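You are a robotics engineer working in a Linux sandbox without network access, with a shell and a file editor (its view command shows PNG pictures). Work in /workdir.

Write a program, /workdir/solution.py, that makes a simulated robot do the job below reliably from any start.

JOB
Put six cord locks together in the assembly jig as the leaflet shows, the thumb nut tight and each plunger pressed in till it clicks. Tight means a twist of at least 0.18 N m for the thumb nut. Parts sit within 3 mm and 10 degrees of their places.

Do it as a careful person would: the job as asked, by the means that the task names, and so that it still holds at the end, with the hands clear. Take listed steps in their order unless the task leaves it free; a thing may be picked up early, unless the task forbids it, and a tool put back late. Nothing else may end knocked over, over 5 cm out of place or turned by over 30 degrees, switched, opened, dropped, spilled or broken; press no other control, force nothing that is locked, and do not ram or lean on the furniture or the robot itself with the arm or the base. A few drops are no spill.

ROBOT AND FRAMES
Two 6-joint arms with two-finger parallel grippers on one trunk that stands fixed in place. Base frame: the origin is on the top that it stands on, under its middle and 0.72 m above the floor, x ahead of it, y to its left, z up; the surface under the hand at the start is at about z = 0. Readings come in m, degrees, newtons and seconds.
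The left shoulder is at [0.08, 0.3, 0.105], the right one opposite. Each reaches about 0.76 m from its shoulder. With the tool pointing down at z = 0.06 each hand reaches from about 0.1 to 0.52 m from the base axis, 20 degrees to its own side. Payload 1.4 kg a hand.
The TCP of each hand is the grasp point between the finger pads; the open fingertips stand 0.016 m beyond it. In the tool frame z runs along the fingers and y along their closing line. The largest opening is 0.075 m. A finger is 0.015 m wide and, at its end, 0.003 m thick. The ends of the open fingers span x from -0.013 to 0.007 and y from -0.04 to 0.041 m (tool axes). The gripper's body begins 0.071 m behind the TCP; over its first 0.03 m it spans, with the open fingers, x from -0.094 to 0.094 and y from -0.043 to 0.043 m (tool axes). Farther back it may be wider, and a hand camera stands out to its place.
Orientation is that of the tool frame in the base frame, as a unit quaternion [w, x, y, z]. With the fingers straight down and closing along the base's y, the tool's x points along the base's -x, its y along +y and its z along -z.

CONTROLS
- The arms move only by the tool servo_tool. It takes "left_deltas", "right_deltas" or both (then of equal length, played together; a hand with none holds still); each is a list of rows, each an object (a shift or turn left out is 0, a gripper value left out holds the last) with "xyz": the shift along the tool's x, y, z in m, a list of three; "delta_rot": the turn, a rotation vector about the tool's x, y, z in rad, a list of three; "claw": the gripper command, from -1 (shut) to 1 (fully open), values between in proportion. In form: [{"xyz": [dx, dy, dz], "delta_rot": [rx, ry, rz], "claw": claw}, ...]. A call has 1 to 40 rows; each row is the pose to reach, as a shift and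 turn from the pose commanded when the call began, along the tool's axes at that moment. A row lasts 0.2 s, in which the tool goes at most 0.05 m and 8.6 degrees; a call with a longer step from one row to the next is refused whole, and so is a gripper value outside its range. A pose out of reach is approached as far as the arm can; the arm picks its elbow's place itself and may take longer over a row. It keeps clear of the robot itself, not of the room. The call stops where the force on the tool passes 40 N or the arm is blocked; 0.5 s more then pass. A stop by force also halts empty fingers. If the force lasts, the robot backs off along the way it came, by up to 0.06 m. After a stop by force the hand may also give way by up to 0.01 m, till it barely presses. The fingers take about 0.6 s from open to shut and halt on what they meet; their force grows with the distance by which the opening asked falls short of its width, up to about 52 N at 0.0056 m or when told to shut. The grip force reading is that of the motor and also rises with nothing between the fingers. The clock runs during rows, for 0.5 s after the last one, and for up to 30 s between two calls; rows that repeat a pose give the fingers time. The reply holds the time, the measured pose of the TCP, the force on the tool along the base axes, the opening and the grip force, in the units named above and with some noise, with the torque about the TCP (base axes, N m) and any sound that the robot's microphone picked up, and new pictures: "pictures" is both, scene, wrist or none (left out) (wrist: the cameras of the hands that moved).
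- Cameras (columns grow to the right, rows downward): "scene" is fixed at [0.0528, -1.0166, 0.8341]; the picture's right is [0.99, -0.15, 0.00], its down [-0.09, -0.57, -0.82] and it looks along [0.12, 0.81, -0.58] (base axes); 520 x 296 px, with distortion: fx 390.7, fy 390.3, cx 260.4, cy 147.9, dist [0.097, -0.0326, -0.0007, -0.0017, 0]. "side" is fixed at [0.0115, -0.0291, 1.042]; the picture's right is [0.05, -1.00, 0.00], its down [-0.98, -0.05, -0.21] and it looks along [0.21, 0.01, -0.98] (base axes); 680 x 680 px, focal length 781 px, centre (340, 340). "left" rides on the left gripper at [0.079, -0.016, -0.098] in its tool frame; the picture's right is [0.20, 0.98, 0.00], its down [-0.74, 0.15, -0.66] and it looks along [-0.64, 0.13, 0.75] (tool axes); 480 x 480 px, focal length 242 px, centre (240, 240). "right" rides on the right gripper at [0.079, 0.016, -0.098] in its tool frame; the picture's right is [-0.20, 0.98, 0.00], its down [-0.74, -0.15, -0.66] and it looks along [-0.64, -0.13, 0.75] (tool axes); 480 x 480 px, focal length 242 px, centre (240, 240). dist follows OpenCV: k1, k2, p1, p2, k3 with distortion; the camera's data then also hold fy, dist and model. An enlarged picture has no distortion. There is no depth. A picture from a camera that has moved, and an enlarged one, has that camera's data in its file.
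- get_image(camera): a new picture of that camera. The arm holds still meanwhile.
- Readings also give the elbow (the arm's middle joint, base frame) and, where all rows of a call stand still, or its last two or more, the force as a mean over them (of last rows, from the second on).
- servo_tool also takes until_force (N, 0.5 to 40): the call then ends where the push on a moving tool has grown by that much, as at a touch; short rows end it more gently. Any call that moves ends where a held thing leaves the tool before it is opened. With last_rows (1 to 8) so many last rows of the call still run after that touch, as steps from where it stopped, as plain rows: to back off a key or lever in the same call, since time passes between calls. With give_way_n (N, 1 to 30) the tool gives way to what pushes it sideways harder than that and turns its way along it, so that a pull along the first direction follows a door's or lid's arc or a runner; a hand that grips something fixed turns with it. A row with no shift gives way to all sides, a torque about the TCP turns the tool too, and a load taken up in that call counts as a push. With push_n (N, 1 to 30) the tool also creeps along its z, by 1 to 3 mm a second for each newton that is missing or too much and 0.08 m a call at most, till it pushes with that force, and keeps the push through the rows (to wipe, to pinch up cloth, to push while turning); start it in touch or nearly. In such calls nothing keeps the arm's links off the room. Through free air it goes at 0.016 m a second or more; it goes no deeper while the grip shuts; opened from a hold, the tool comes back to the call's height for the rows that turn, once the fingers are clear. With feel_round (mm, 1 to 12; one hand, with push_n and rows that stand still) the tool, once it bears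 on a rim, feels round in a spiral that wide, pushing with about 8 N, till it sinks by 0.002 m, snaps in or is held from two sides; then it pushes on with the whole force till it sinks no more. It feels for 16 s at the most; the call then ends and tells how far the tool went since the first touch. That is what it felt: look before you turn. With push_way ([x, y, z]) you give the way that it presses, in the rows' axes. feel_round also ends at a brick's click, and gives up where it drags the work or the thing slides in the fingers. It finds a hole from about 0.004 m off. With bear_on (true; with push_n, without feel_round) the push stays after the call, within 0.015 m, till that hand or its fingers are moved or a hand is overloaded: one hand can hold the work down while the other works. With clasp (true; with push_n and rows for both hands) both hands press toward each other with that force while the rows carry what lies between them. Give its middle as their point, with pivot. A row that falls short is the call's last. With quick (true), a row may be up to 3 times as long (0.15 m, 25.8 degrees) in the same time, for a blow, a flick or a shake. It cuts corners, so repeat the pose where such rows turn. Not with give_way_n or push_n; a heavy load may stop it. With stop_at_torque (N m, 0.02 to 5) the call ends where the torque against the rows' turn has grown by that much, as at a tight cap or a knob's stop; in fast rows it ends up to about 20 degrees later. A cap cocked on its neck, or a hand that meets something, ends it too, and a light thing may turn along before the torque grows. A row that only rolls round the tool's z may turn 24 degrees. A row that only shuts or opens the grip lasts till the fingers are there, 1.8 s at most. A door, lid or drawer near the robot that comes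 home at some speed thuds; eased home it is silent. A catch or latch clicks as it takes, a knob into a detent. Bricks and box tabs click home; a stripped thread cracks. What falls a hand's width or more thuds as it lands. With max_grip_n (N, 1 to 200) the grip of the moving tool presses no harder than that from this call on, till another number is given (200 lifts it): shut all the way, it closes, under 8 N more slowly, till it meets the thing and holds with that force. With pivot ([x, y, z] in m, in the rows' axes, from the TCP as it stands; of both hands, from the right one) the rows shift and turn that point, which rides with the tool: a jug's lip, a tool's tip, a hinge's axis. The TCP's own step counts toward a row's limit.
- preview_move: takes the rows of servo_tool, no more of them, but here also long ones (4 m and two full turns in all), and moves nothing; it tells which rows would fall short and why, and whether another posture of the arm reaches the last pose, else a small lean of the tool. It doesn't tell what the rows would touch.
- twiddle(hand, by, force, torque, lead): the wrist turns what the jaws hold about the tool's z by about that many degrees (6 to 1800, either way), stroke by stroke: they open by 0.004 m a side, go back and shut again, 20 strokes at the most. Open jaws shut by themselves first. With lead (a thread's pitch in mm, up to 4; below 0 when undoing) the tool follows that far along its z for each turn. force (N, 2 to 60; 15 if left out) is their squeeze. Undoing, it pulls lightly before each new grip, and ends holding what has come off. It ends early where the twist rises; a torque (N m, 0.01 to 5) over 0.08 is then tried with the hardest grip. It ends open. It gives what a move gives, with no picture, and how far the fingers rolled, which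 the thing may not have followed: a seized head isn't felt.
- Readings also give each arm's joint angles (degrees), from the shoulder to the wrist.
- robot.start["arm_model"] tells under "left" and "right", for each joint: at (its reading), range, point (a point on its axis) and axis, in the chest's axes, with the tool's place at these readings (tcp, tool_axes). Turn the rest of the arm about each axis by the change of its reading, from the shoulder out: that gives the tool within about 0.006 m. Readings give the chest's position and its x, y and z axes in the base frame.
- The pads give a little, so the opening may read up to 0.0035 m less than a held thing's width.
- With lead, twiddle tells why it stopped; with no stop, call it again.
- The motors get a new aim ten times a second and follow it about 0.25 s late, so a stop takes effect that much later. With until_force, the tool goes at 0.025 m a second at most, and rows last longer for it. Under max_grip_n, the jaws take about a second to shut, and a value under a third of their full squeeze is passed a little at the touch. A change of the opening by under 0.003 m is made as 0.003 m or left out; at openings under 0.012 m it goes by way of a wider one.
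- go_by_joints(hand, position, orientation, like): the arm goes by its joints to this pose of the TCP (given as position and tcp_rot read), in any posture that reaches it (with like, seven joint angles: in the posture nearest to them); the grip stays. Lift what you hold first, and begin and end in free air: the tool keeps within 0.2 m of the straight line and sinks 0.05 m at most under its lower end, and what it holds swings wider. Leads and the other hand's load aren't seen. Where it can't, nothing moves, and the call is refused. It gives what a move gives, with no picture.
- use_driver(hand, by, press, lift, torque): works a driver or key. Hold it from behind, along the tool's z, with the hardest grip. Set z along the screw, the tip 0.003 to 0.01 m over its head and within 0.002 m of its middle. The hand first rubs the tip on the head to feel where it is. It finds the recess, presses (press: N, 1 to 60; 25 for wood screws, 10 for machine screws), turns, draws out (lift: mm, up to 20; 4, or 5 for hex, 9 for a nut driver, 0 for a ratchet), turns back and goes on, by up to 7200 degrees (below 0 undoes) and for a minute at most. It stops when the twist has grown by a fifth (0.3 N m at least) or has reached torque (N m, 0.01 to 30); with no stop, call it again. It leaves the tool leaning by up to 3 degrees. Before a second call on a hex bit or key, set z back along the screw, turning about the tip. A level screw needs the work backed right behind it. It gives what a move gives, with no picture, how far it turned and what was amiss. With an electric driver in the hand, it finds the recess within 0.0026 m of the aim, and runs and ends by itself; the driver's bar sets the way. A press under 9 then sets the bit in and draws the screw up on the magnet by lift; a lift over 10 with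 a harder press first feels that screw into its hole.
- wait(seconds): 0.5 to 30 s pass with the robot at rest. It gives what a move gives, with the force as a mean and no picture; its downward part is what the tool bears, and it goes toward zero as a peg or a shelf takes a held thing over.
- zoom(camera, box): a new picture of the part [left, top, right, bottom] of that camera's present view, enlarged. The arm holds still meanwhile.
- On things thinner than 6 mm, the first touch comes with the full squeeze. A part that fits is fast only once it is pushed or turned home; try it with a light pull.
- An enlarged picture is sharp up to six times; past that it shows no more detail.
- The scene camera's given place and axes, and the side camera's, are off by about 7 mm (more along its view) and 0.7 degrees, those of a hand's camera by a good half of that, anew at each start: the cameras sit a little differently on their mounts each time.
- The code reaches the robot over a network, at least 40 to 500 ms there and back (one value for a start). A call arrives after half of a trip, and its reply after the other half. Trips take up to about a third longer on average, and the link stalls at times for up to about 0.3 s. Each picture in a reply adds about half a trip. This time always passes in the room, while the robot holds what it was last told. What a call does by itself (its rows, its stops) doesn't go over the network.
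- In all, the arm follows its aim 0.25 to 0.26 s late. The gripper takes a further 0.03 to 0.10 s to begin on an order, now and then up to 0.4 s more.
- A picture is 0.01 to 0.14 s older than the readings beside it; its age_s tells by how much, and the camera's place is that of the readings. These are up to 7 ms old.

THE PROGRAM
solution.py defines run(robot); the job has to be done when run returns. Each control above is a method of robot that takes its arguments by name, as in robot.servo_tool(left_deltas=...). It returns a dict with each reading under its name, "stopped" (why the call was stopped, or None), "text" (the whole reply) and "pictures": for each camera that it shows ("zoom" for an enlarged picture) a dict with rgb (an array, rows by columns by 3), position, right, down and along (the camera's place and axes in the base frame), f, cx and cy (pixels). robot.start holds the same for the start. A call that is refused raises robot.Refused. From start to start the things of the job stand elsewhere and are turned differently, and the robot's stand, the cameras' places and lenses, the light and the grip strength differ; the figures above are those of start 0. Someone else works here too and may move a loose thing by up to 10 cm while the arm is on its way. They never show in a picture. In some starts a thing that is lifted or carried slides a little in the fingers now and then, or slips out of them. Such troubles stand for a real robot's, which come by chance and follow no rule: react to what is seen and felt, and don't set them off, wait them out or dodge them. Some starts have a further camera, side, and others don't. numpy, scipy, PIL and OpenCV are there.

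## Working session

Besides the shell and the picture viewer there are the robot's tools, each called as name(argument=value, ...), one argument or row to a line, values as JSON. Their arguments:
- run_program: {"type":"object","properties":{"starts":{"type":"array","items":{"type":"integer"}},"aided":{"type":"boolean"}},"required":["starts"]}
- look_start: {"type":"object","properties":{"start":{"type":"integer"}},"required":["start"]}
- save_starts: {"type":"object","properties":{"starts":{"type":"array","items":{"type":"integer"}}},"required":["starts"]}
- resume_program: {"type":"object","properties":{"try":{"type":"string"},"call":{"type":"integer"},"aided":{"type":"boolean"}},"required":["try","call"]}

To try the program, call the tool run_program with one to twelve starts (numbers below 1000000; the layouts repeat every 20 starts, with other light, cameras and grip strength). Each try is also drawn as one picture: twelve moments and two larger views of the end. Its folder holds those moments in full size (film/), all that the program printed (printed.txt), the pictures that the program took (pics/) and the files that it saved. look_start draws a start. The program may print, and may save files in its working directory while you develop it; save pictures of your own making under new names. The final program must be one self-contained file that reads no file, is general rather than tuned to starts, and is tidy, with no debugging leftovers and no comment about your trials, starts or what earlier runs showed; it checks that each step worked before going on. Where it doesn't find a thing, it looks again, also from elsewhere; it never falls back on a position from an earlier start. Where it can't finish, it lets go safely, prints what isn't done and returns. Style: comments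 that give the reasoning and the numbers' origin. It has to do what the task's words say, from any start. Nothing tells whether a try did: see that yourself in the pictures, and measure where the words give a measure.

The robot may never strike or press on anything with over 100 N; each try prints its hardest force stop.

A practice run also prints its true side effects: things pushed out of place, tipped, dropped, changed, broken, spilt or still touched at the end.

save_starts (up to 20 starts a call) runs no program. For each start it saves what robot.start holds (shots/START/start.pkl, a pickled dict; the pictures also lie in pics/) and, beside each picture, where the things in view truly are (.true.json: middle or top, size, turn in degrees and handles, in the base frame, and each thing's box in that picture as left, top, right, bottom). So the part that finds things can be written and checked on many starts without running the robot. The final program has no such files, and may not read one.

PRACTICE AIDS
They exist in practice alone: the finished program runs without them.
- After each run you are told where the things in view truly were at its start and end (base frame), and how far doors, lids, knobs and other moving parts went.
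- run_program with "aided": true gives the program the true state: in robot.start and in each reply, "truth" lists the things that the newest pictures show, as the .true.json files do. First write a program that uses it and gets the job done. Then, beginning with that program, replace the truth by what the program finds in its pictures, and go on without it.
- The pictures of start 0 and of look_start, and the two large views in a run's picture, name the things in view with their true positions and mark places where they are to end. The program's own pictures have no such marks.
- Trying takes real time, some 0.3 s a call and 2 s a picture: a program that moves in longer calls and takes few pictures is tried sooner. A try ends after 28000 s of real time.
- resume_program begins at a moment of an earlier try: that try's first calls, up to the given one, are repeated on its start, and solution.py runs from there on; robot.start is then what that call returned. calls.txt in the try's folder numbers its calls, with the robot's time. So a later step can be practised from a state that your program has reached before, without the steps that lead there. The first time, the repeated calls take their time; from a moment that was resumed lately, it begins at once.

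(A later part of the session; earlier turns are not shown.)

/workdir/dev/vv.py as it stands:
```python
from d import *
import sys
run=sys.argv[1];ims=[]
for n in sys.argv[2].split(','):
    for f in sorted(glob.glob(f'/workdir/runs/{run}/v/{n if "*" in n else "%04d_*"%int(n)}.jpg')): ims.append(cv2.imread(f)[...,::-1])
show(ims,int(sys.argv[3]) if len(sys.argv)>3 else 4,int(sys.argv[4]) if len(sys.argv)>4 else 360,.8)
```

```bash
cd /workdir && ./lg 034_start202 405 432 "track"; echo; ./lg 034_start204 860 890 "lag"; echo; ./lg 034_start204 1050 1068 "lag"; echo; ./lg 034_start204 1145 1190 "lag\|line\|track"; echo; ./lg 034_start204 1345 1362
```

```text
405 tight 95.42 0.21
406 tight 93.27 0.25
407 tight 90.44 0.16
408 tight 87.02 0.10
409 tight 85.41 0.17
410 tight 83.10 0.19
411 tight 81.42 0.28
412 tight 79.19 0.46
413 tight 77.16 0.37
415 lag [-0.24 -0.42 1.28]
417 measure 0.64 [0.04 -0.06 -0.08] [0. -0. 0.]
417 move spring [292.62 121.42 5. ] 23.08 left True [0. 0. 1.]
420 lag [1.15 0.85 -5.46]
421 lag [3.99 0.41 -10.2 ]
422 lag [2.12 0.26 1.51]
424 inspect [292.62 121.42 5. ] 0.00 ('spring', ([293.63, 120.86, 5. ]), (0.0), 0.7)
424 TROUBLE something is in the way of the left hand
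424 move spring [293.63 120.86 5. ] 20.16 left True [0. 0. 1.]
428 lag [0.1 -0.18 -0.94]
429 lag [0.28 -0.86 -0.47]
430 lag [0.46 -0.9 -0.33]
431 down [-0.31 0.41 -0.38]

860 at [1.03 -4.88 0.14] 6.10
864 hold 11.60 0.23 [0.27 -1.1 0.08] [0.65 -8.41 0.14]
875 head 18.75 0.08
877 inspect [409.97 332.39 12.41] 0.00 ('plunger', ([422.5, 336.1, 10.6]), (179.0), np.float64(0.34))
877 TROUBLE the plunger has slid in the fingers
877 move plunger [422.5 336.1 10.6] 8.99 left False [-0. -0. -1.]
880 track 0.62 0.46 [2.82 -3.86 -0.18]
882 track 0.57 0.37 [-2.41 2.02 -0.06]
884 track 0.57 0.20 [-0.63 -1.74 -0.07]
887 inspect [422.91 334.26 10.36] 0.00 ('plunger', ([426.47, 331.15, 5.83]), (79.0), np.float64(0.89))
887 TROUBLE the plunger isn't where it was
887 move plunger [454.23 76.36 6.05] 19.10 left False [-0.99 0. 0.1 ]
890 track 0.85 0.81 [-0.33 -0.89 0.01]

1064 inspect [187. 33. 0.] 0.00 ('plunger', ([190.5 , 34.69, 5.83]), (79.0), np.float64(0.84))
1064 TROUBLE the fingers don't have the plunger
1064 move plunger [190.5 34.69 5.83] 24.47 left False [0. 0.98 0.19]

1149 at [-0.09 -0.39 -0.81] 2.60
1154 head 22.25 0.59
1160 press 3 [-0.24 0.38 1.78] [1.8, 2.7, 4.2] False
1161 press 5 [0.16 0.07 2.19] [1.5, 1.8, 6.5] False
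1162 press 7 [0.58 -0.04 2.82] [-1.2, -2.2, 7.8] False
1163 press 9 [0.71 0.46 3.37] [1.5, 2.9, 12.2] False
1164 press 11 [0.82 0.26 3.77] [-0.6, -1.5, 12.1] False
1165 press 13 [0.94 -0.06 4.33] [-0.3, -1.6, 16.4] False
1166 press 15 [0.67 -1.47 4.69] [-0.3, -1.3, 16.8] False
1167 press 17 [0.42 -2.89 5.35] [0.1, -1.3, 19.0] False
1168 press 19 [0.53 -3.09 5.67] [-0.1, -1.7, 22.4] False
1169 press 21 [1.04 -3.71 6.41] [-0.7, -0.9, 24.4] False
1173 head 22.75 0.63
1173 TROUBLE the plunger hasn't clicked
1180 press 3 [-0.97 -0. 1.28] [3.5, 6.1, 2.8] False
1181 press 5 [-1.36 1. 1.8 ] [-1.6, -1.9, 2.2] False
1182 press 7 [-0.24 0.79 2.42] [1.9, 3.6, 9.1] False
1183 press 9 [-0.33 0.58 2.75] [-1.2, -1.4, 7.6] False
1184 press 11 [-0.02 1.08 3.36] [-2.1, -4.2, 10.3] False
1185 press 13 [0.19 0.26 3.89] [0.0, -2.6, 14.6] False
1186 press 15 [0.39 0.25 4.29] [-1.1, -2.1, 16.7] False
1187 press 17 [0.22 0.65 5.23] [-2.3, -1.6, 18.2] True

1345 lag [0.2 2.21 -1.15]
1347 lag [-0.52 5.73 -4.21]
1349 lag [-1.64 1.3 -0.54]
1353 lag [-0.65 -0.61 -0.12]
1355 lag [-1.17 -0.02 1.06]
1357 inspect [297.85 319.94 7.32] 0.00 ('plunger', ([308.34, 320.29, 5.83]), (78.0), np.float64(0.99))
1357 TROUBLE something is in the way of the left hand
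1357 move plunger [308.34 320.29 5.83] 31.40 left False [0. 0.98 0.19]
1361 track 0.86 0.57 [-2.25 2.79 -0.61]
```

```bash
cd /workdir && ./lg 034_start204 835 877 "zz"; echo; ./lg 034_start204 1010 1050 "track" | head -20; echo; ./lg 034_start204 1330 1346; ./lg 034_start202 417 422; cd dev; python3 vv.py 034_start204 '084*,085*,086*,0877*,134*' 5 260
```

```text
835 track 0.72 0.96 [-0.06 -0.12 -0. ]
836 lag [0.76 0.54 -0.28]
837 lag [0.29 0.06 -1.02]
838 lag [0.13 0.82 -0.78]
839 track 0.69 0.95 [-0.28 -0.3 -0.01]
839 down [0.6 -0.22 0.19]
841 lag [0.01 0.81 1.74]
843 hold 11.20 0.96 [-0.94 0.19 -0.08] [-0.15 0.08 0.77]
845 lag [1.27 1.81 -0.36]
846 lag [0.75 1.03 -0.42]
847 line [0.14 0.14 0.42] [0.29 0.28 0.15]
848 at [1.28 -3.4 1.04] 3.30
849 lag [-0.05 1.23 -0.71]
851 hold 11.60 0.30 [1.55 1.47 0.08] [-4.63 11.17 8.72]
853 lag [1.32 -0.59 -0.34]
854 lag [0.74 -0.08 -0.88]
855 line [0.58 0.15 0.57] [-3.85 1.43 -3.21]
856 lag [-0.09 0.06 -0.36]
857 line [0.86 0.14 -0.54] [-3.84 1.75 -2.79]
858 lag [0.12 -0.3 -0.28]
859 line [0.12 0.13 -0.37] [-3.8 1.82 -3.29]
860 at [1.03 -4.88 0.14] 6.10
861 lag [-0.27 1.71 2.42]
864 hold 11.60 0.23 [0.27 -1.1 0.08] [0.65 -8.41 0.14]
866 lag [0.46 -1.29 1.7 ]
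870 lag [0.85 0.3 -0.28]
872 lag [-0.88 0.49 1.54]
875 head 18.75 0.08
877 inspect [409.97 332.39 12.41] 0.00 ('plunger', ([422.5, 336.1, 10.6]), (179.0), np.float64(0.34))
877 TROUBLE the plunger has slid in the fingers
877 move plunger [422.5 336.1 10.6] 8.99 left False [-0. -0. -1.]

1010 lag [1.16 -0.52 -0.03]

1332 track 0.76 0.90 [-0.71 0.64 -0.13]
1333 lag [-0.2 1.5 1.38]
1334 lag [0. 0.9 1.15]
1335 track 0.83 0.62 [-1.55 1.65 -0.44]
1336 lag [-0.21 0.94 0.83]
1337 track 0.82 0.63 [0.24 1.33 0.1 ]
1337 down [-0.26 1.16 0.21]
1339 lag [0.07 0.22 2.31]
1343 hold 11.20 0.20 [0.03 2.89 -0.43] [-0.39 2.42 -3.57]
1345 lag [0.2 2.21 -1.15]
417 measure 0.64 [0.04 -0.06 -0.08] [0. -0. 0.]
417 move spring [292.62 121.42 5. ] 23.08 left True [0. 0. 1.]
419 track 0.34 0.70 [1.72 -1.32 0.09]
420 lag [1.15 0.85 -5.46]
421 lag [3.99 0.41 -10.2 ]
422 lag [2.12 0.26 1.51]
```

View /workdir/v/a.png

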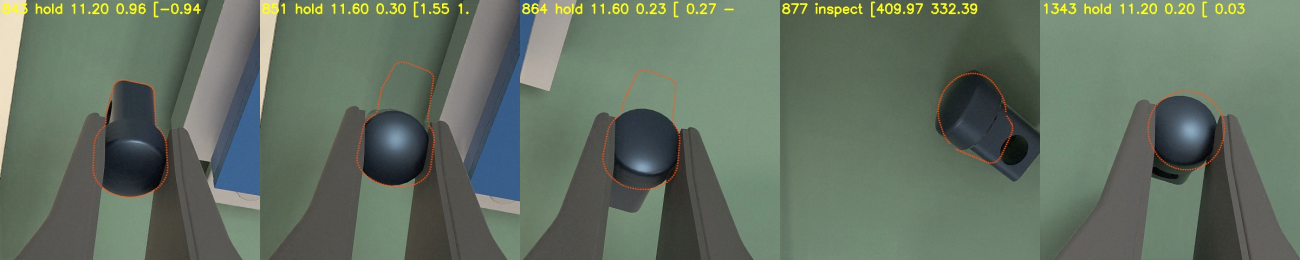

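```bash
cd /workdir && cat src/g_*.py src/h_*.py
```

```text
# ---------------------------------------------------------------------------------------------
# The parts' shapes, measured in enlarged pictures, and how they are laid over a picture
# ---------------------------------------------------------------------------------------------

def loop(half_x, half_y, corner, z, count=40):
    """A rectangle with round corners, anticlockwise and evenly spaced."""
    angles = (np.arange(80) + .5) * 4.5 * DEG
    rays = np.c_[np.cos(angles), np.sin(angles)]
    ring = np.sign(rays) * [half_x - corner, half_y - corner] + corner * rays
    way = np.cumsum(length(ring - np.roll(ring, 1, 0)))
    stops = np.arange(count) * way[-1] / count
    return np.c_[tuple(np.interp(stops, way, c, period=way[-1]) for c in ring.T) + ([z] * count,)]


def circle(radius, z, count=40):
    return loop(radius, radius, radius, z, count)


def turned_part(*profile):
    return np.vstack([circle(radius, z, 48) for radius, z in profile])


def cross_holes(radius, half_y, z):
    """The two mouths of a cord hole along y."""
    return [carry(shift([0, 0, z]) @ turn(X, way * 90 * DEG), circle(radius, half_y, 24))
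            for way in (1, -1)]


class Shape:
    def __init__(self, name, hulls, mouths):
        self.name = name
        self.hulls = hulls          # convex pieces, as points
        self.mouths = mouths        # rims of dark holes, anticlockwise from outside
        self.points = np.vstack(hulls)
        self.middle = (self.points.min(0) + self.points.max(0)) / 2

    def outlines(self, view, place):
        """Each piece's silhouette: the corners on the part and in the picture."""
        result = []
        for points in self.hulls:
            pixels = view.pixels(carry(place, points)).astype(np.float32)
            corners = cv2.convexHull(pixels, returnPoints=False)[:, 0]
            result.append((points[corners], pixels[corners]))
        return result

    def open_mouths(self, view, place, least=.3):
        eye = carry(inverse(place), origin(view.camera))[0]
        return [rim for rim in self.mouths
                if unit(np.cross(rim[0] - rim.mean(0), rim[1] - rim[0])) @ unit(eye - rim[0]) > least]

    def edges(self, view, place):
        """Points on the part that show as edges, their normals, and which are on its outline."""
        outlines, points, normals = self.outlines(view, place), [], []
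        for corners, pixels in outlines:
            way = np.cumsum(length(pixels - np.roll(pixels, 1, 0)))
            stops = np.arange(0, way[-1], max(way[-1] / 100, 3))
            local = np.c_[tuple(np.interp(stops, way, c, period=way[-1]) for c in corners.T)]
            seen = view.pixels(carry(place, local))
            along = unit(np.roll(seen, -1, 0) - np.roll(seen, 1, 0))
            bare = [all(other is pixels or cv2.pointPolygonTest(other, tuple(p), True) < -2
                        for _, other in outlines) for p in seen]
            points.append(local[bare])
            normals.append(np.c_[along[:, 1], -along[:, 0]][bare])
        outer = sum(map(len, points))
        for rim in self.open_mouths(view, place):
            world = carry(place, rim)
            points.append(rim)
            normals.append(view.normals(world, np.roll(world, -1, 0) - np.roll(world, 1, 0)))
        return np.vstack(points), np.vstack(normals), np.arange(sum(map(len, points))) < outer


class Plate(Shape):
    def edges(self, view, place):
        """Only the rims of its top that hide their own wall are clean edges."""
        rims = [self.points[self.points[:, 2] == 0]] + [mouth[::-1] for mouth in self.mouths]
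        tangents = np.vstack([np.roll(rim, -1, 0) - np.roll(rim, 1, 0) for rim in rims])
        points = np.vstack(rims)
        world = carry(place, points)
        normals = view.normals(world, tangents @ place[:3, :3].T)
        clean = ((view.pixels(world - 3 * place[:3, 2]) - view.pixels(world)) * normals).sum(1) < .1
        return points[clean], normals[clean], np.ones(clean.sum(), bool)


def ball_shape():
    """From the ball's middle: a 22 mm sphere with a flat foot, two flats and the socket's collar."""
    sphere = turned_part(*[(11 * np.cos(a), 11 * np.sin(a)) for a in np.linspace(-1.14, .87, 19)])
    sphere[:, 1] = np.clip(sphere[:, 1], -9, 9)
    return Shape('ball', [sphere, turned_part((7.2, 8.3), (7.2, 9.9), (6.7, COLLAR))],
                 [loop(*SOCKET, 2, COLLAR)] + cross_holes(3.1, 9, 1))


COLLAR = 10.4       # the socket's mouth above the ball's middle
SOCKET = 5.25, 4.15     # half its length and width
STEM, PLUNGER_LENGTH = 13.5, 21.2
POCKETS = np.array([-105, -73, -41, 41, 73, 105])   # along the jig and the bar, from the stud
TRAY_POCKETS = np.arange(-90, 91, 36)
FOOT_DROP = 10      # the ball's foot below its middle
SEAT = 19           # a seated ball's middle above the bench
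BAR_HEIGHT = 11
POST_TOP, BAR_TOP, PIN_TIP, STUD_TIP = 27, 30, 35.2, 43.6   # above the bench
PINS = np.array([-128, 128])

BALL = ball_shape()
GLOBE = Shape('ball, roughly', [turned_part(*[(10.4 * np.cos(a), 10.4 * np.sin(a)) for a in np.linspace(-1.5, 1.5, 19)])], [])
PLUNGER = Shape('plunger',      # from the end of its stem
                [np.vstack([loop(4.97, 3.88, 1.9, z, 60) for z in (0, STEM)]),
                 turned_part((6.35, STEM), (6.35, 19.6), (4.9, 20.5), (1, PLUNGER_LENGTH))], [])
SPRING = Shape('spring', [turned_part((3.5, -5), (3.5, 5))], [])
NUT = Shape('thumb nut',        # from the face of its hub
            [turned_part((8, 0), (8, 6)), turned_part((13, 6), (13, 15.3), (12.3, 16))],
            [circle(3.3, 16)])
BAR = Plate('keeper bar',       # from the middle of its top
            [np.vstack([loop(18, 138, .1, z, 312) for z in (0, -BAR_HEIGHT)])],
            [circle(8.5, 0, 24) + y * Y for y in POCKETS] + [circle(3.3, 0, 12) + y * Y for y in (0, *PINS)])
# The leaflet's order, and where along the jig the parts of each kind go.
PLACES = {BALL: POCKETS, BAR: [0], NUT: [0], SPRING: POCKETS, PLUNGER: POCKETS}
# ---------------------------------------------------------------------------------------------
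# Telling parts apart in a close-up, and finding how they lie
# ---------------------------------------------------------------------------------------------

SHRINK = 3      # silhouettes are compared at a third of the picture's size
UNSEEN = (.4, 0, 0)     # cues that count neither for a part nor against it
COIL = np.vstack([circle(*ring, 100) for ring in zip(*grid([2.8, 3.1, 3.35], np.linspace(-4.7, 4.7, 36)))])


def orientations(yaw_step, yaw_range, *rests):
    yaws = turn(Z, np.arange(0, yaw_range, yaw_step) * DEG)
    return [yaw @ turn(Y, tilt * DEG) @ turn(Z, spin * DEG) for tilt, spin in rests for yaw in yaws]


# The ways in which each part can lie, as tilt and spin about its own axis. A ball stops anywhere.
WAYS_TO_LIE = {
    BALL: orientations(15, 180, (0, 0), (180, 0))
    + orientations(24, 360, *itertools.product((60, 90, 120, 150), (0, 45, 90, 135))),
    PLUNGER: orientations(12, 360, (84, 0), (79, 90)) + orientations(20, 180, (0, 0), (180, 0)),
    SPRING: orientations(1, 1, (0, 0)) + orientations(6, 180, (90, 0)),
    NUT: orientations(1, 1, (0, 0), (180, 0)) + orientations(15, 360, (50, 0), (90, 0))}


def shrunk(image):
    return cv2.resize(image.astype(np.float32), None, fx=1 / SHRINK, fy=1 / SHRINK,
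                      interpolation=cv2.INTER_AREA)


def cues(view, shape, point):
    """What the silhouettes are compared with. The first layer is near 1 where the picture looks like
    this kind of part. For a spring the others give the way the wire runs, else the dark holes."""
    red, blue, light = view.tints(1.5)
    body, clear = ramp(red - blue, .5, .7), view.open_part(.3) > 0
    if shape is SPRING:     # steel takes on any colour, but its wire makes a fine pattern
        scale = view.scale(point)
        sharp = view.tints(.12 * scale)[2]
        fine = sharp - smooth(sharp, .3 * scale)
        grey = ramp(smooth(red - blue / 3, .3 * scale), .02, .08)
        over_bar = ramp(smooth(blueness(view), 2 * scale), .05, .2) * ramp(smooth(light, .3 * scale), -1, -.6)
        body = (ramp(smooth(np.minimum(abs(fine), .06), .22 * scale), .015, .03) * (1 - body)
                * np.maximum(grey, over_bar))
        down, right = np.gradient(fine)
        grain = (right + 1j * down) ** 2
        strength = body / (smooth(abs(grain), .25 * scale) + 1e-9)
        layers = [body] + [strength * smooth(part, .25 * scale) for part in (grain.real, grain.imag)]
    else:
        if shape is not NUT:
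            body = ramp(blue - np.maximum(red, 0) / 2, .08, .18) * ramp(blue - red, .85, .7)
            body = np.maximum(body, ramp(light, -1.3, -1.8))
        usual = np.percentile(np.r_[light[(body > .5) & clear], -1], 60)
        gaps = cv2.morphologyEx(body, cv2.MORPH_CLOSE, np.ones((int(7 * view.scale(point)) | 1,) * 2)) - body
        layers = [body, np.maximum(ramp(light - usual, -.4, -.9), gaps), 0 * body]
    return shrunk(np.where(clear[..., None], np.dstack(layers), UNSEEN))


def stencil(view, shape, place):
    """The weights that score the cues for a part in this pose, and the corner of their box."""
    outlines = [pixels for _, pixels in shape.outlines(view, place)]
    width = int(1.5 * view.scale(origin(place)) / SHRINK + .5)
    corner = np.floor(np.vstack(outlines).min(0) / SHRINK) - width
    size = (np.ceil(np.vstack(outlines).max(0) / SHRINK) + width + 1 - corner).astype(int)[::-1]

    def filled(polygons):
        layer = np.zeros(size * SHRINK, np.uint8)
        for polygon in polygons:
            cv2.fillConvexPoly(layer, (polygon - corner * SHRINK).round().astype(np.int32), 1)
        return shrunk(layer)

    body = filled(outlines)
    band = cv2.dilate(body, disc(width)) - body
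    if shape is SPRING:
        wire = carry(place, COIL)
        order = np.argsort(-length(wire - origin(view.camera)))     # near turns hide far ones
        normals = view.normals(wire, np.cross(place[:3, 2], wire - origin(place))) @ [1, 1j]
        columns, rows = ((view.pixels(wire) + .5) / SHRINK - corner).astype(int)[order].T
        grain = np.zeros(size, complex)
        grain[rows, columns] = normals[order] ** 2
        weights = np.dstack([abs(grain), grain.real, grain.imag]) * [.4, .7, .7] / abs(grain).sum()
    else:
        holes = filled([view.pixels(carry(place, rim)) for rim in shape.open_mouths(view, place, .05)])
        weights = np.dstack([body - holes, 2 * holes - body * (shape is BALL), 0 * body]) / body.sum()
    weights[..., 0] -= band / band.sum() * (.4 if shape is SPRING else .7)
    return weights.astype(np.float32), corner


def along_sight(view, shape, place, expected, doubt):
    """A picture tells no depth. This puts a part on its line of sight where its middle is nearest
    to the expected one; the doubt about that is so many times greater sideways than in height."""
    middle = carry(place, shape.middle)[0]
    sight = unit(middle - origin(view.camera))
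    weighted = sight * [1, 1, doubt ** 2]
    return shift(sight * (weighted @ (expected - middle)) / (weighted @ sight)) @ place


def match(view, shape, places, reach, doubt, ranked=True):
    """Slides each pose's silhouette over the picture, by so many mm at most.
    Returns (score, pose), best first; a good match scores about 0.8."""
    point, found = carry(places[0], shape.middle)[0], []
    layers, steps = cues(view, shape, point), int(reach * view.scale(point) / SHRINK)
    for place in places:
        weights, corner = stencil(view, shape, place)
        window = cv2.warpAffine(layers, np.c_[np.eye(2), steps - corner],
                                np.add(weights.shape[1::-1], 2 * steps), borderValue=UNSEEN)
        _, score, _, at = cv2.minMaxLoc(cv2.matchTemplate(window, weights, cv2.TM_CCORR))
        middle = carry(place, shape.middle)[0]
        slide = view.camera[:3, :2] @ np.subtract(at, steps) * SHRINK / view.scale(middle)
        found.append((score, along_sight(view, shape, shift(slide) @ place, middle, doubt)))
        if ranked and found[0][0] < .15:   # nothing of the kind is there, however it lies
            break
    return sorted(found, key=lambda entry: -entry[0] * ranked)


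def refine(view, shape, place, spread, doubt, axes=np.eye(3)):
    """Moves a pose till the part's edges lie on the picture's. The spread tells how far it may
    turn about the axes (degrees). Returns the share of edges that fit, and the pose."""
    middle = carry(place, shape.middle)[0]
    pivot, scale = pose(axes, middle), view.scale(middle)
    local, sight = inverse(pivot) @ place, unit(middle - origin(view.camera))
    weighted = sight * [1, 1, doubt ** 2]
    sideways = np.eye(3) - np.outer(sight, weighted) / (weighted @ sight) * (shape is not BAR)

    def changed(six):
        return shift(sideways @ six[3:]) @ pivot @ nudge(six * [1, 1, 1, 0, 0, 0]) @ local

    red, blue, light = view.tints(1)
    tints = np.dstack([red, blue, light])
    outside = np.hypot(red, blue - .4) + light / 2      # rises from navy to all that lies around
    if shape is NUT:
        outside = blue - red
    elif shape is BAR:
        outside = (view.rgb[..., 0].astype(np.float32) - view.rgb[..., 2]) / 200
    clear, change = view.open_part(.8), np.zeros(6)
    for reach in np.geomspace(max(1.2 * scale, 8), max(.3 * scale, 2), 5):
        points, normals, outer = shape.edges(view, place)
        pixels = view.pixels(carry(place, points))
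        offsets, rise = steepest_rise(outside, pixels, normals, reach)
        offsets += .15 * scale * (shape is not BAR)     # a round part's rim mirrors what is behind it
        if not outer.all():
            face = np.median(sample(tints, pixels + .8 * scale * normals)[~outer], 0)
            # The nut's bore mirrors any colour; in a ball only what is darker than its face is a hole.
            unlike = length(tints - face) if shape is NUT else np.maximum(face[2] - light, -.1)
            inner = steepest_rise(np.exp(-unlike), pixels, normals, reach)
            offsets, rise = np.where(outer, (offsets, rise), inner)
        seen, shown = pixels + offsets[:, None] * normals, sample(clear, pixels) == 1
        good = shown & (rise > .02)

        def misfits(six):
            pixels = view.pixels(carry(changed(six), points))
            return ((pixels - seen) * normals).sum(1)[good] / (reach / 3)

        change = solve(misfits, change, np.zeros(6), np.r_[np.multiply(spread, DEG), 5, 5, 5])
        place = changed(change)
    return (abs(misfits(change)) < 2).sum() / max(shown.sum(), 30), place


def laid_down(shape, turns, point, floor):
    """The part in these orientations with its middle over the point, resting on that floor."""
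    lowest = (turns[:, 2, :3] @ shape.points.T).min(1)
    return shift(np.c_[point[:2] - carry(turns, shape.middle)[:, 0, :2], floor - lowest]) @ turns


def refine_any_spin(view, shape, place, *limits):
    """A plunger's head hides most of its stem, so its spin is tried all round."""
    spins = np.arange(-80, 90, 20) if shape is PLUNGER else np.zeros(1)
    fits = [refine(view, shape, start, *limits) for start in place @ turn(Z, spins * DEG)]
    return fits[np.argmax([share for share, _ in fits] - abs(spins) ** .3 / 50)]


def settled(view, shape, place, doubt):
    """Refines the pose of a part that rests on something level."""
    if shape is SPRING:     # it has no clean outline
        return .7, place
    if shape is BALL:
        share, place = refine(view, shape, place, [10, 10, 20], doubt)
        up = max((place[:3, 2], place[:3, 1], -place[:3, 1]), key=lambda axis: axis[2])
        if up[2] < np.cos(10 * DEG):
            return share, place
        # It stands on its foot or lies on a flat.
        place = turn(unit(np.cross(up, Z)), np.arccos(min(up[2], 1)), origin(place)) @ place
    fit = refine_any_spin if abs(place[2, 2]) > .9 else refine
    return fit(view, shape, place, [.01, .01, .01 if shape is NUT else 20], doubt)


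def recognise(view, point, floor, shapes, reach, credible):
    """The shape and pose of the part that lies near a point, and the share of its edges that fit."""
    found = [(score, shape, place) for shape in shapes for score, place
             in match(view, shape, laid_down(shape, np.array(WAYS_TO_LIE[shape]), point, floor), reach, 30)
             if score > .6 and credible(view, shape, place)]        # other things score 0.5 at most
    found.sort(key=lambda entry: -entry[0])
    best, best_score = (None, None, 0), 0
    for score, shape, place in found[:12]:
        if score > found[0][0] - .05:
            share, place = settled(view, shape, place, 30)
            if score + share / 2 > best_score:
                best, best_score = (shape, place, share), score + share / 2
    return best


def crossing(views, points):
    """Where the lines of sight to these points come closest; if in doubt, near the points."""
    sights = unit(points - np.array([origin(view.camera) for view in views]))
    weights = 1.02 * np.eye(3) - sights[:, :, None] * sights[:, None]
    return np.linalg.solve(weights.sum(0), np.einsum('nij,nj->i', weights, points))


def rolled_ball(views, point):
    """The pose of a ball that lies anyhow. One view may show just a sliver of a hole, so thousands
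    of orientations are tried on views from all sides: first by the holes, then by the outline too."""
    turns, scores = pose(Rotation.random(20000, random_state=0).as_matrix()), 0
    middles = np.array([origin(match(view, GLOBE, [shift(point)], 8, 1)[0][1]) for view in views])
    for view, middle in zip(views, middles):
        dark, places = cues(view, BALL, middle)[..., 1], shift(middle) @ turns
        for rim, weight in zip(BALL.mouths, (2, 1, 1)):
            centre = rim.mean(0)
            facing = turns[:, :3, :3] @ unit(centre) @ unit(origin(view.camera) - middle)
            within, around = (sample(dark, view.pixels(carry(places, centre + (rim[::3] - centre) * size))
                                     / SHRINK).mean(1) for size in (.6, 1.4))
            scores += weight * np.maximum(facing, 0) * (within - around - .3)
    turns = turns[np.argsort(-scores)[:200]]
    for _ in range(2):
        fits = [match(view, BALL, shift(crossing(views, middles)) @ turns, 4, 1, ranked=False) for view in views]
        best = np.argsort(-np.sum([[score for score, _ in fit] for fit in fits], 0))[:40]
        turns, middles = turns[best], np.array([origin(fit[best[0]][1]) for fit in fits])
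    return shift(crossing(views, middles)) @ turns[0]


def coil_contrast(view, ball):
    """How clearly the top turn of a spring shows as a bright ring deep in a ball's socket."""
    x, y = grid(np.arange(-2.4, 2.5, .2), np.arange(-1.2, 1.3, .2))
    rings = np.c_[x, y, 0 * x][:, None] + np.array([circle(radius, 2) for radius in (3.15, 1.2, 3.9)])[:, None]
    sight = carry(inverse(ball), origin(view.camera))[0]
    shown = (abs(rings[2] + (COLLAR - 2) * sight / sight[2])[..., :2] < SOCKET).all(-1)
    light = view.tints(.12 * view.scale(origin(ball)))[2]
    wire, inside, outside = sample(light, view.pixels(carry(ball, rings)))
    contrast = np.clip(wire - np.maximum(np.median(inside, 1)[:, None], outside), -.5, .5)
    return ((contrast * shown).sum(1) / np.maximum(shown.sum(1), 20)).max()


def head_height(view, plunger):
    """How high a plunger's lower end stands, by how much of the blue bar its head hides, and how
    clearly the head's rim shows."""
    heights = np.arange(18, 33, .25)
    places = shift(np.outer(heights - plunger[2, 3], Z)) @ plunger
    inside, outside = (sample(blueness(view), view.pixels(carry(places, circle(radius, 19.6)))) for radius in (5.7, 7))
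    contrast = gaussian_filter1d((outside - inside).mean(1), 2)
    return heights[contrast.argmax()], contrast.max()
```

```bash
cd /workdir && cat src/i_*.py; sed -n 1,125p src/b_*.py | grep -A2 "^def " | grep -v "^--" | cut -c1-130 | grep "^def\|\"\"\""
```

```text
# ---------------------------------------------------------------------------------------------
# What stands where, and how much room an arm has
# ---------------------------------------------------------------------------------------------

MAST = np.vstack([beads([0, 0, 0], [0, 0, 40], 54), beads([0, 0, 100], [0, 0, 600], 24)])
SURELY_CLEAR = 18       # of the robot itself, in the scale of body_room
TUBE_HEIGHT = 74        # the sample tubes are 66 mm high, and nothing else near them is higher
LEAFLET_LEAN = .35      # mm back for each mm up; the stands lean a little more than that


def solid(place, half_x, half_y, corner, top):
    """An upright block with round corners, as one row of numbers."""
    return np.r_[origin(place)[:2], yaw_of(place), half_x, half_y, corner, top]


def beside(solids, points):
    """The level distance from each point to each block; negative inside."""
    return level_distance(np.atleast_2d(solids).T, points[..., :1], points[..., 1:2])


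def level_distance(blocks, x, y):
    middle_x, middle_y, yaw, half_x, half_y, corner, _ = blocks
    dx, dy = x - middle_x, y - middle_y
    u = abs(dx * np.cos(yaw) + dy * np.sin(yaw)) - half_x + corner
    v = abs(dy * np.cos(yaw) - dx * np.sin(yaw)) - half_y + corner
    return np.hypot(np.maximum(u, 0), np.maximum(v, 0)) + np.minimum(np.maximum(u, v), 0) - corner


def solid_around(points):
    (x, y), size, angle = cv2.minAreaRect(points[:, :2].astype(np.float32))
    half = np.array(size) / 2
    blocks = [solid(flat(x, y, angle * DEG), *half, share * half.min(), points[:, 2].max())
              for share in (1, .5, 0)]
    return next(block for block in blocks if beside(block, points).max() < .8)


def distance_field(occupied):
    """For each cell of 2 mm, how far it is outside the occupied cells (negative inside)."""
    out, within = (cv2.distanceTransform(m.astype(np.uint8), cv2.DIST_L2, 5) for m in (~occupied, occupied))
    return np.clip(2 * (out - within), -99, 99)


class Part:
    def __init__(self, shape, place):
        self.shape, self.place = shape, place
        self.station = None     # where along the jig it sits as the leaflet wants it
        self.fast = False       # tight, or clicked in
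        self.failures = 0

    @property
    def fitted(self):
        return self.station is not None

    @property
    def place(self):
        return self._place

    @place.setter
    def place(self, place):
        self._place, self.middle = place, carry(place, self.shape.middle)[0]
        self.solids = [solid_around(carry(place, hull)) for hull in self.shape.hulls]


class Scene:
    def __init__(self, fixtures):
        self.fixtures, self.parts = fixtures, []
        self.tubes = self.walls = self.side_wall = None

    @property
    def jig(self):
        return self.fixtures['jig']

    def solids(self, without=()):
        """The jig with its tabs, posts, pins and stud, the trays, the arms' plates, the parts."""
        rows = [solid(self.fixtures[name], width / 2, long / 2, 0, top)
                for name, (width, long, top) in FIXTURES.items()]
        on_jig = [(0, 10, 10, 10, POST_TOP), (0, 3, 3, 3, STUD_TIP)]
        for end in (-1, 1):
            on_jig += [(128 * end, 6.5, 6.5, 6.5, POST_TOP), (128 * end, 3, 3, 3, PIN_TIP),
                       (150 * end, 12, 10, 0, 5), (150 * end, 5, 5, 5, 8)]
            rows.append(solid(flat(60, 300 * end, 0), 35, 101, 0, 5))
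        rows += [solid(self.jig @ shift(y * Y), *rest) for y, *rest in on_jig]
        return np.array(rows + [s for part in self.parts if part not in without for s in part.solids])

    def floor(self, point):
        """The height of what a loose part would rest on there."""
        solids = self.solids([part for part in self.parts if part.shape is not BAR])
        top = solids[beside(solids, point) < 0, 6].max(initial=0)
        for name, places, depth in (('jig', POCKETS, SEAT - FOOT_DROP), ('ball tray', TRAY_POCKETS, 5)):
            pockets = carry(self.fixtures[name], np.outer(places, Y))
            if top < POST_TOP and length(pockets[:, :2] - point[:2]).min() < 9:
                return depth
        return top

    def credible(self, view, shape, place):
        """Whether this can be a loose part: it is none of those in the jig, nor a dark socket."""
        middle, eye = carry(place, shape.middle)[0], origin(view.camera)
        ends = carry(place, [0 * Z, PLUNGER_LENGTH * Z])
        behind = ends + (ends - eye) * (ends[:, 2:] - BAR_TOP) / (eye[2] - ends[:, 2:])
        return not any(part.shape is shape and length((part.middle - middle)[:2]) < 6
                       or part.shape is BALL and shape is PLUNGER and length((behind - part.middle)[:, :2]).max() < 9
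                       for part in self.parts if part.fitted)

    def off_walls(self, shape, place):
        """A pose that reaches into a fixture's side is a little wrong: this moves it out."""
        middle, points = carry(place, shape.middle), carry(place, shape.points)
        for block in self.solids([part for part in self.parts if part.shape is not BAR]):
            depth = -beside(block, points[points[:, 2] < block[6] - 1]).min(initial=0)
            if 0 < depth < 3 and beside(block, middle) > 0:
                way = beside(block, middle + np.eye(3)) - beside(block, middle - np.eye(3))
                place = shift(depth * unit(way[:, 0])) @ place
        return place

    def map_tall_things(self, views):
        """What hides the mat from every view, at the bench and 50 mm above it, is that high."""
        points = map_points(2, 0)
        unknown = (beside(self.solids(), points).min(-1) > 2) & (points[..., 0] > 60)
        feet, heads = ((unknown & (least_unlike_mat(views, points + z * Z) > .1)).astype(np.uint8)
                       for z in (2, 50))
        # Wide patches that run off the far side of the map are the leaflets' stands.
        wide = cv2.morphologyEx(feet, cv2.MORPH_OPEN, np.ones((17, 17)))
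        _, labels = cv2.connectedComponents(wide)
        walls = np.isin(labels, labels[:, -1][labels[:, -1] > 0])
        self.walls = distance_field(np.logical_or.accumulate(walls, axis=1))
        heads &= cv2.dilate(feet & (self.walls > 4), disc(8)) & (self.walls > 4)
        tall = cv2.morphologyEx(heads, cv2.MORPH_OPEN, disc(6)) | wide & (self.walls > 4)
        # Green and clear things stand among them too, so the gaps between them count as taken.
        self.tubes = distance_field(cv2.morphologyEx(tall, cv2.MORPH_CLOSE, disc(30)) > 0)
        # On the left the mat ends at a wall, which may run 3 degrees askew.
        x, y = np.meshgrid(np.arange(100, 451, 50.), np.arange(400, 900, 2.))
        beyond = (least_unlike_mat(views, np.dstack([x, y, 0 * x])) > .1).astype(np.uint8)
        self.side_wall = np.percentile(y[cv2.erode(beyond, np.ones((21, 1))).argmax(0), 0], 75) - 20 - 10

    def off_tall_things(self, points):
        cells = (points[..., :2] - MAP_CORNER) / 2
        mapped = sample(np.minimum(self.tubes, self.walls), cells, cv2.BORDER_REPLICATE)
        return np.minimum(mapped, self.side_wall - points[..., 1])

    def free_spots(self, solids, feet):
        """A dozen well separated places with the most bare bench around them, in easy reach."""
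        points = map_points(10, 0).reshape(-1, 3)
        out = np.min([length(points - foot) for foot in feet], 0)
        points = points[(out > 170) & (out < 420) & (points[:, 0] > 110) & (abs(points[:, 1]) < 420)]
        free = np.min([beside(solids, points).min(1), self.off_tall_things(points) - 30,
                       length(points) - 100], 0)
        spots = []
        while len(spots) < 12 and free.max() > 18:
            spots.append(points[free.argmax()])
            free[length(points - spots[-1]) < 85] = 0
        return np.array(spots)

    def room(self, balls, solids):
        """How far each set of balls stays off everything. Heights are surer than level places,
        and touching a top does no harm, so a gap above something counts threefold."""
        x, y, z, radius = balls.reshape(-1, 4).T.astype(np.float32, order='C')
        low = z - radius

        def off(field, x):
            cells = (np.stack([x, y], -1) - MAP_CORNER) / 2
            return sample(field, cells, cv2.BORDER_REPLICATE) - radius - 4

        tubes = np.maximum(off(self.tubes, x), low - TUBE_HEIGHT)
        gaps = np.min([tubes, off(self.walls, x - LEAFLET_LEAN * z), self.side_wall - y - radius,
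                       6 * (low - radius / 6)], 0)
        near = np.flatnonzero(low < solids[:, 6].max() + 5)
        blocks = solids.astype(np.float32)[:, :, None]
        span = np.hypot(blocks[:, 3], blocks[:, 4]) + 15 + radius[near]
        block, ball = np.nonzero((low[near] < blocks[:, 6] + 5) & (abs(x[near] - blocks[:, 0]) < span)
                                 & (abs(y[near] - blocks[:, 1]) < span))
        blocks, ball = blocks[block, :, 0].T, near[ball]
        level, above = level_distance(blocks, x[ball], y[ball]), z[ball] - blocks[6]
        gap = np.hypot(np.maximum(level, 0), np.maximum(above, 0)) + np.minimum(np.maximum(level, above), 0)
        np.minimum.at(gaps, ball, np.maximum(gap - radius[ball], 3 * (above - radius[ball])))
        return np.minimum(gaps.reshape(balls.shape[:-1]).min(-1), 15)

    def sight_room(self, point, cameras):
        """How far each camera's line of sight to a point stays off what stands around it."""
        line = point + unit(origin(cameras) - point)[..., None, :] * np.r_[0:40:3, 40:100:8][:, None]
        solids = self.solids()
        return self.room(np.concatenate([line, np.ones(line.shape[:-1] + (1,))], -1),
                         solids[beside(solids, point) > 0])


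def least_unlike_mat(views, points):
    """For each point, the least that any view there differs from the mat, by its colour or by being
    far darker than a shadow; 1 if unseen."""
    least = np.ones(points.shape[:-1], np.float32)
    for view in views:
        near = length(points - origin(view.camera)) < 420
        red, blue, light = view.tints()
        darkness = ramp(cv2.morphologyEx(light, cv2.MORPH_CLOSE, np.ones((41, 41))) - light, .5, 4)
        likeness = np.maximum(1 - np.hypot(red, blue) - darkness, .1) * view.open_part(3)
        least[near] = np.minimum(least[near], 1 - sample(likeness, view.pixels(points[near])))
    return least


def arm_balls(arm, joints):
    """The palm, the camera's stalk, the wrist with the forearm, and the upper arm with its foot."""
    links = [arm.foot @ link for link in link_poses(joints)]
    tool = links[5] @ TOOL_AT_ZERO
    return (moved(tool, np.vstack([palm(), [-20, 0, -20, 30]])), moved(tool, camera_stalk(arm.side)),
            np.concatenate([moved(links[3], WRIST), moved(links[2], FOREARM)], -2),
            np.concatenate([moved(links[0], UPPER_ARM[:2]), moved(links[1], UPPER_ARM[2:])], -2))


def body_room(arm, joints):
    """Room to the robot itself. preview_move shows that the robot keeps its palm up to 50 mm off
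    its upper arm and 20 mm off the mast; the gaps are scaled so that 10 is mostly enough."""
    hand, camera, forearm, upper_arm = arm_balls(arm, joints)
    other = np.vstack(arm_balls(arm, PARKED * arm.mirror)) * [1, -1, 1, 1]
    moving = np.concatenate([hand[..., ::2, :], camera[..., -1:, :], forearm], -2)
    room = np.min([(separation(hand, upper_arm) - 10) / 4, separation(camera, upper_arm) + 3,
                   separation(moving, MAST) / 2.5, separation(moving, other[::2]) - 25], 0)
    for refused in arm.refused:
        room[(room <= SURELY_CLEAR) & (abs(joints - refused).max(-1) < 12 * DEG)] = 0
    for bump in arm.bumps:
        room[abs(joints - bump)[..., :3].max(-1) < 4 * DEG] = 0
    return room
def pose(rotation=np.eye(3), place=(0, 0, 0)):
def shift(place):
def turn(axis, angle, through=(0, 0, 0)):
    """A turn about a unit axis through a point (Rodrigues' formula)."""
def nudge(six):
    """The pose given by a rotation vector and a shift."""
def flat(x, y, yaw, z=0):
def inverse(poses):
def origin(poses):
def carry(poses, points):
def rotation_vector(poses):
def yaw_of(poses):
def tilt_of(poses):
def length(vectors):
def unit(vectors):
def grid(*axes):
    """All combinations of the values, one flat array for each axis."""
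def between(first, last, count):
    """So many even steps of a straight move; the first pose is left out."""
def link_poses(joints):
    """How each of the six links has moved from its place at zero."""
def forward(joints):
def backward(tools):
    """Joint angles (elbow up) for tool poses seen from the arm's foot; NaN where out of reach."""
def joint_room(joints):
    """How far the nearest joint is from its limit, or the elbow from straight (at -76 degrees).
    A wall can stand 195 mm beside an arm, so its bulky elbow leans out by 110 mm at most."""
```

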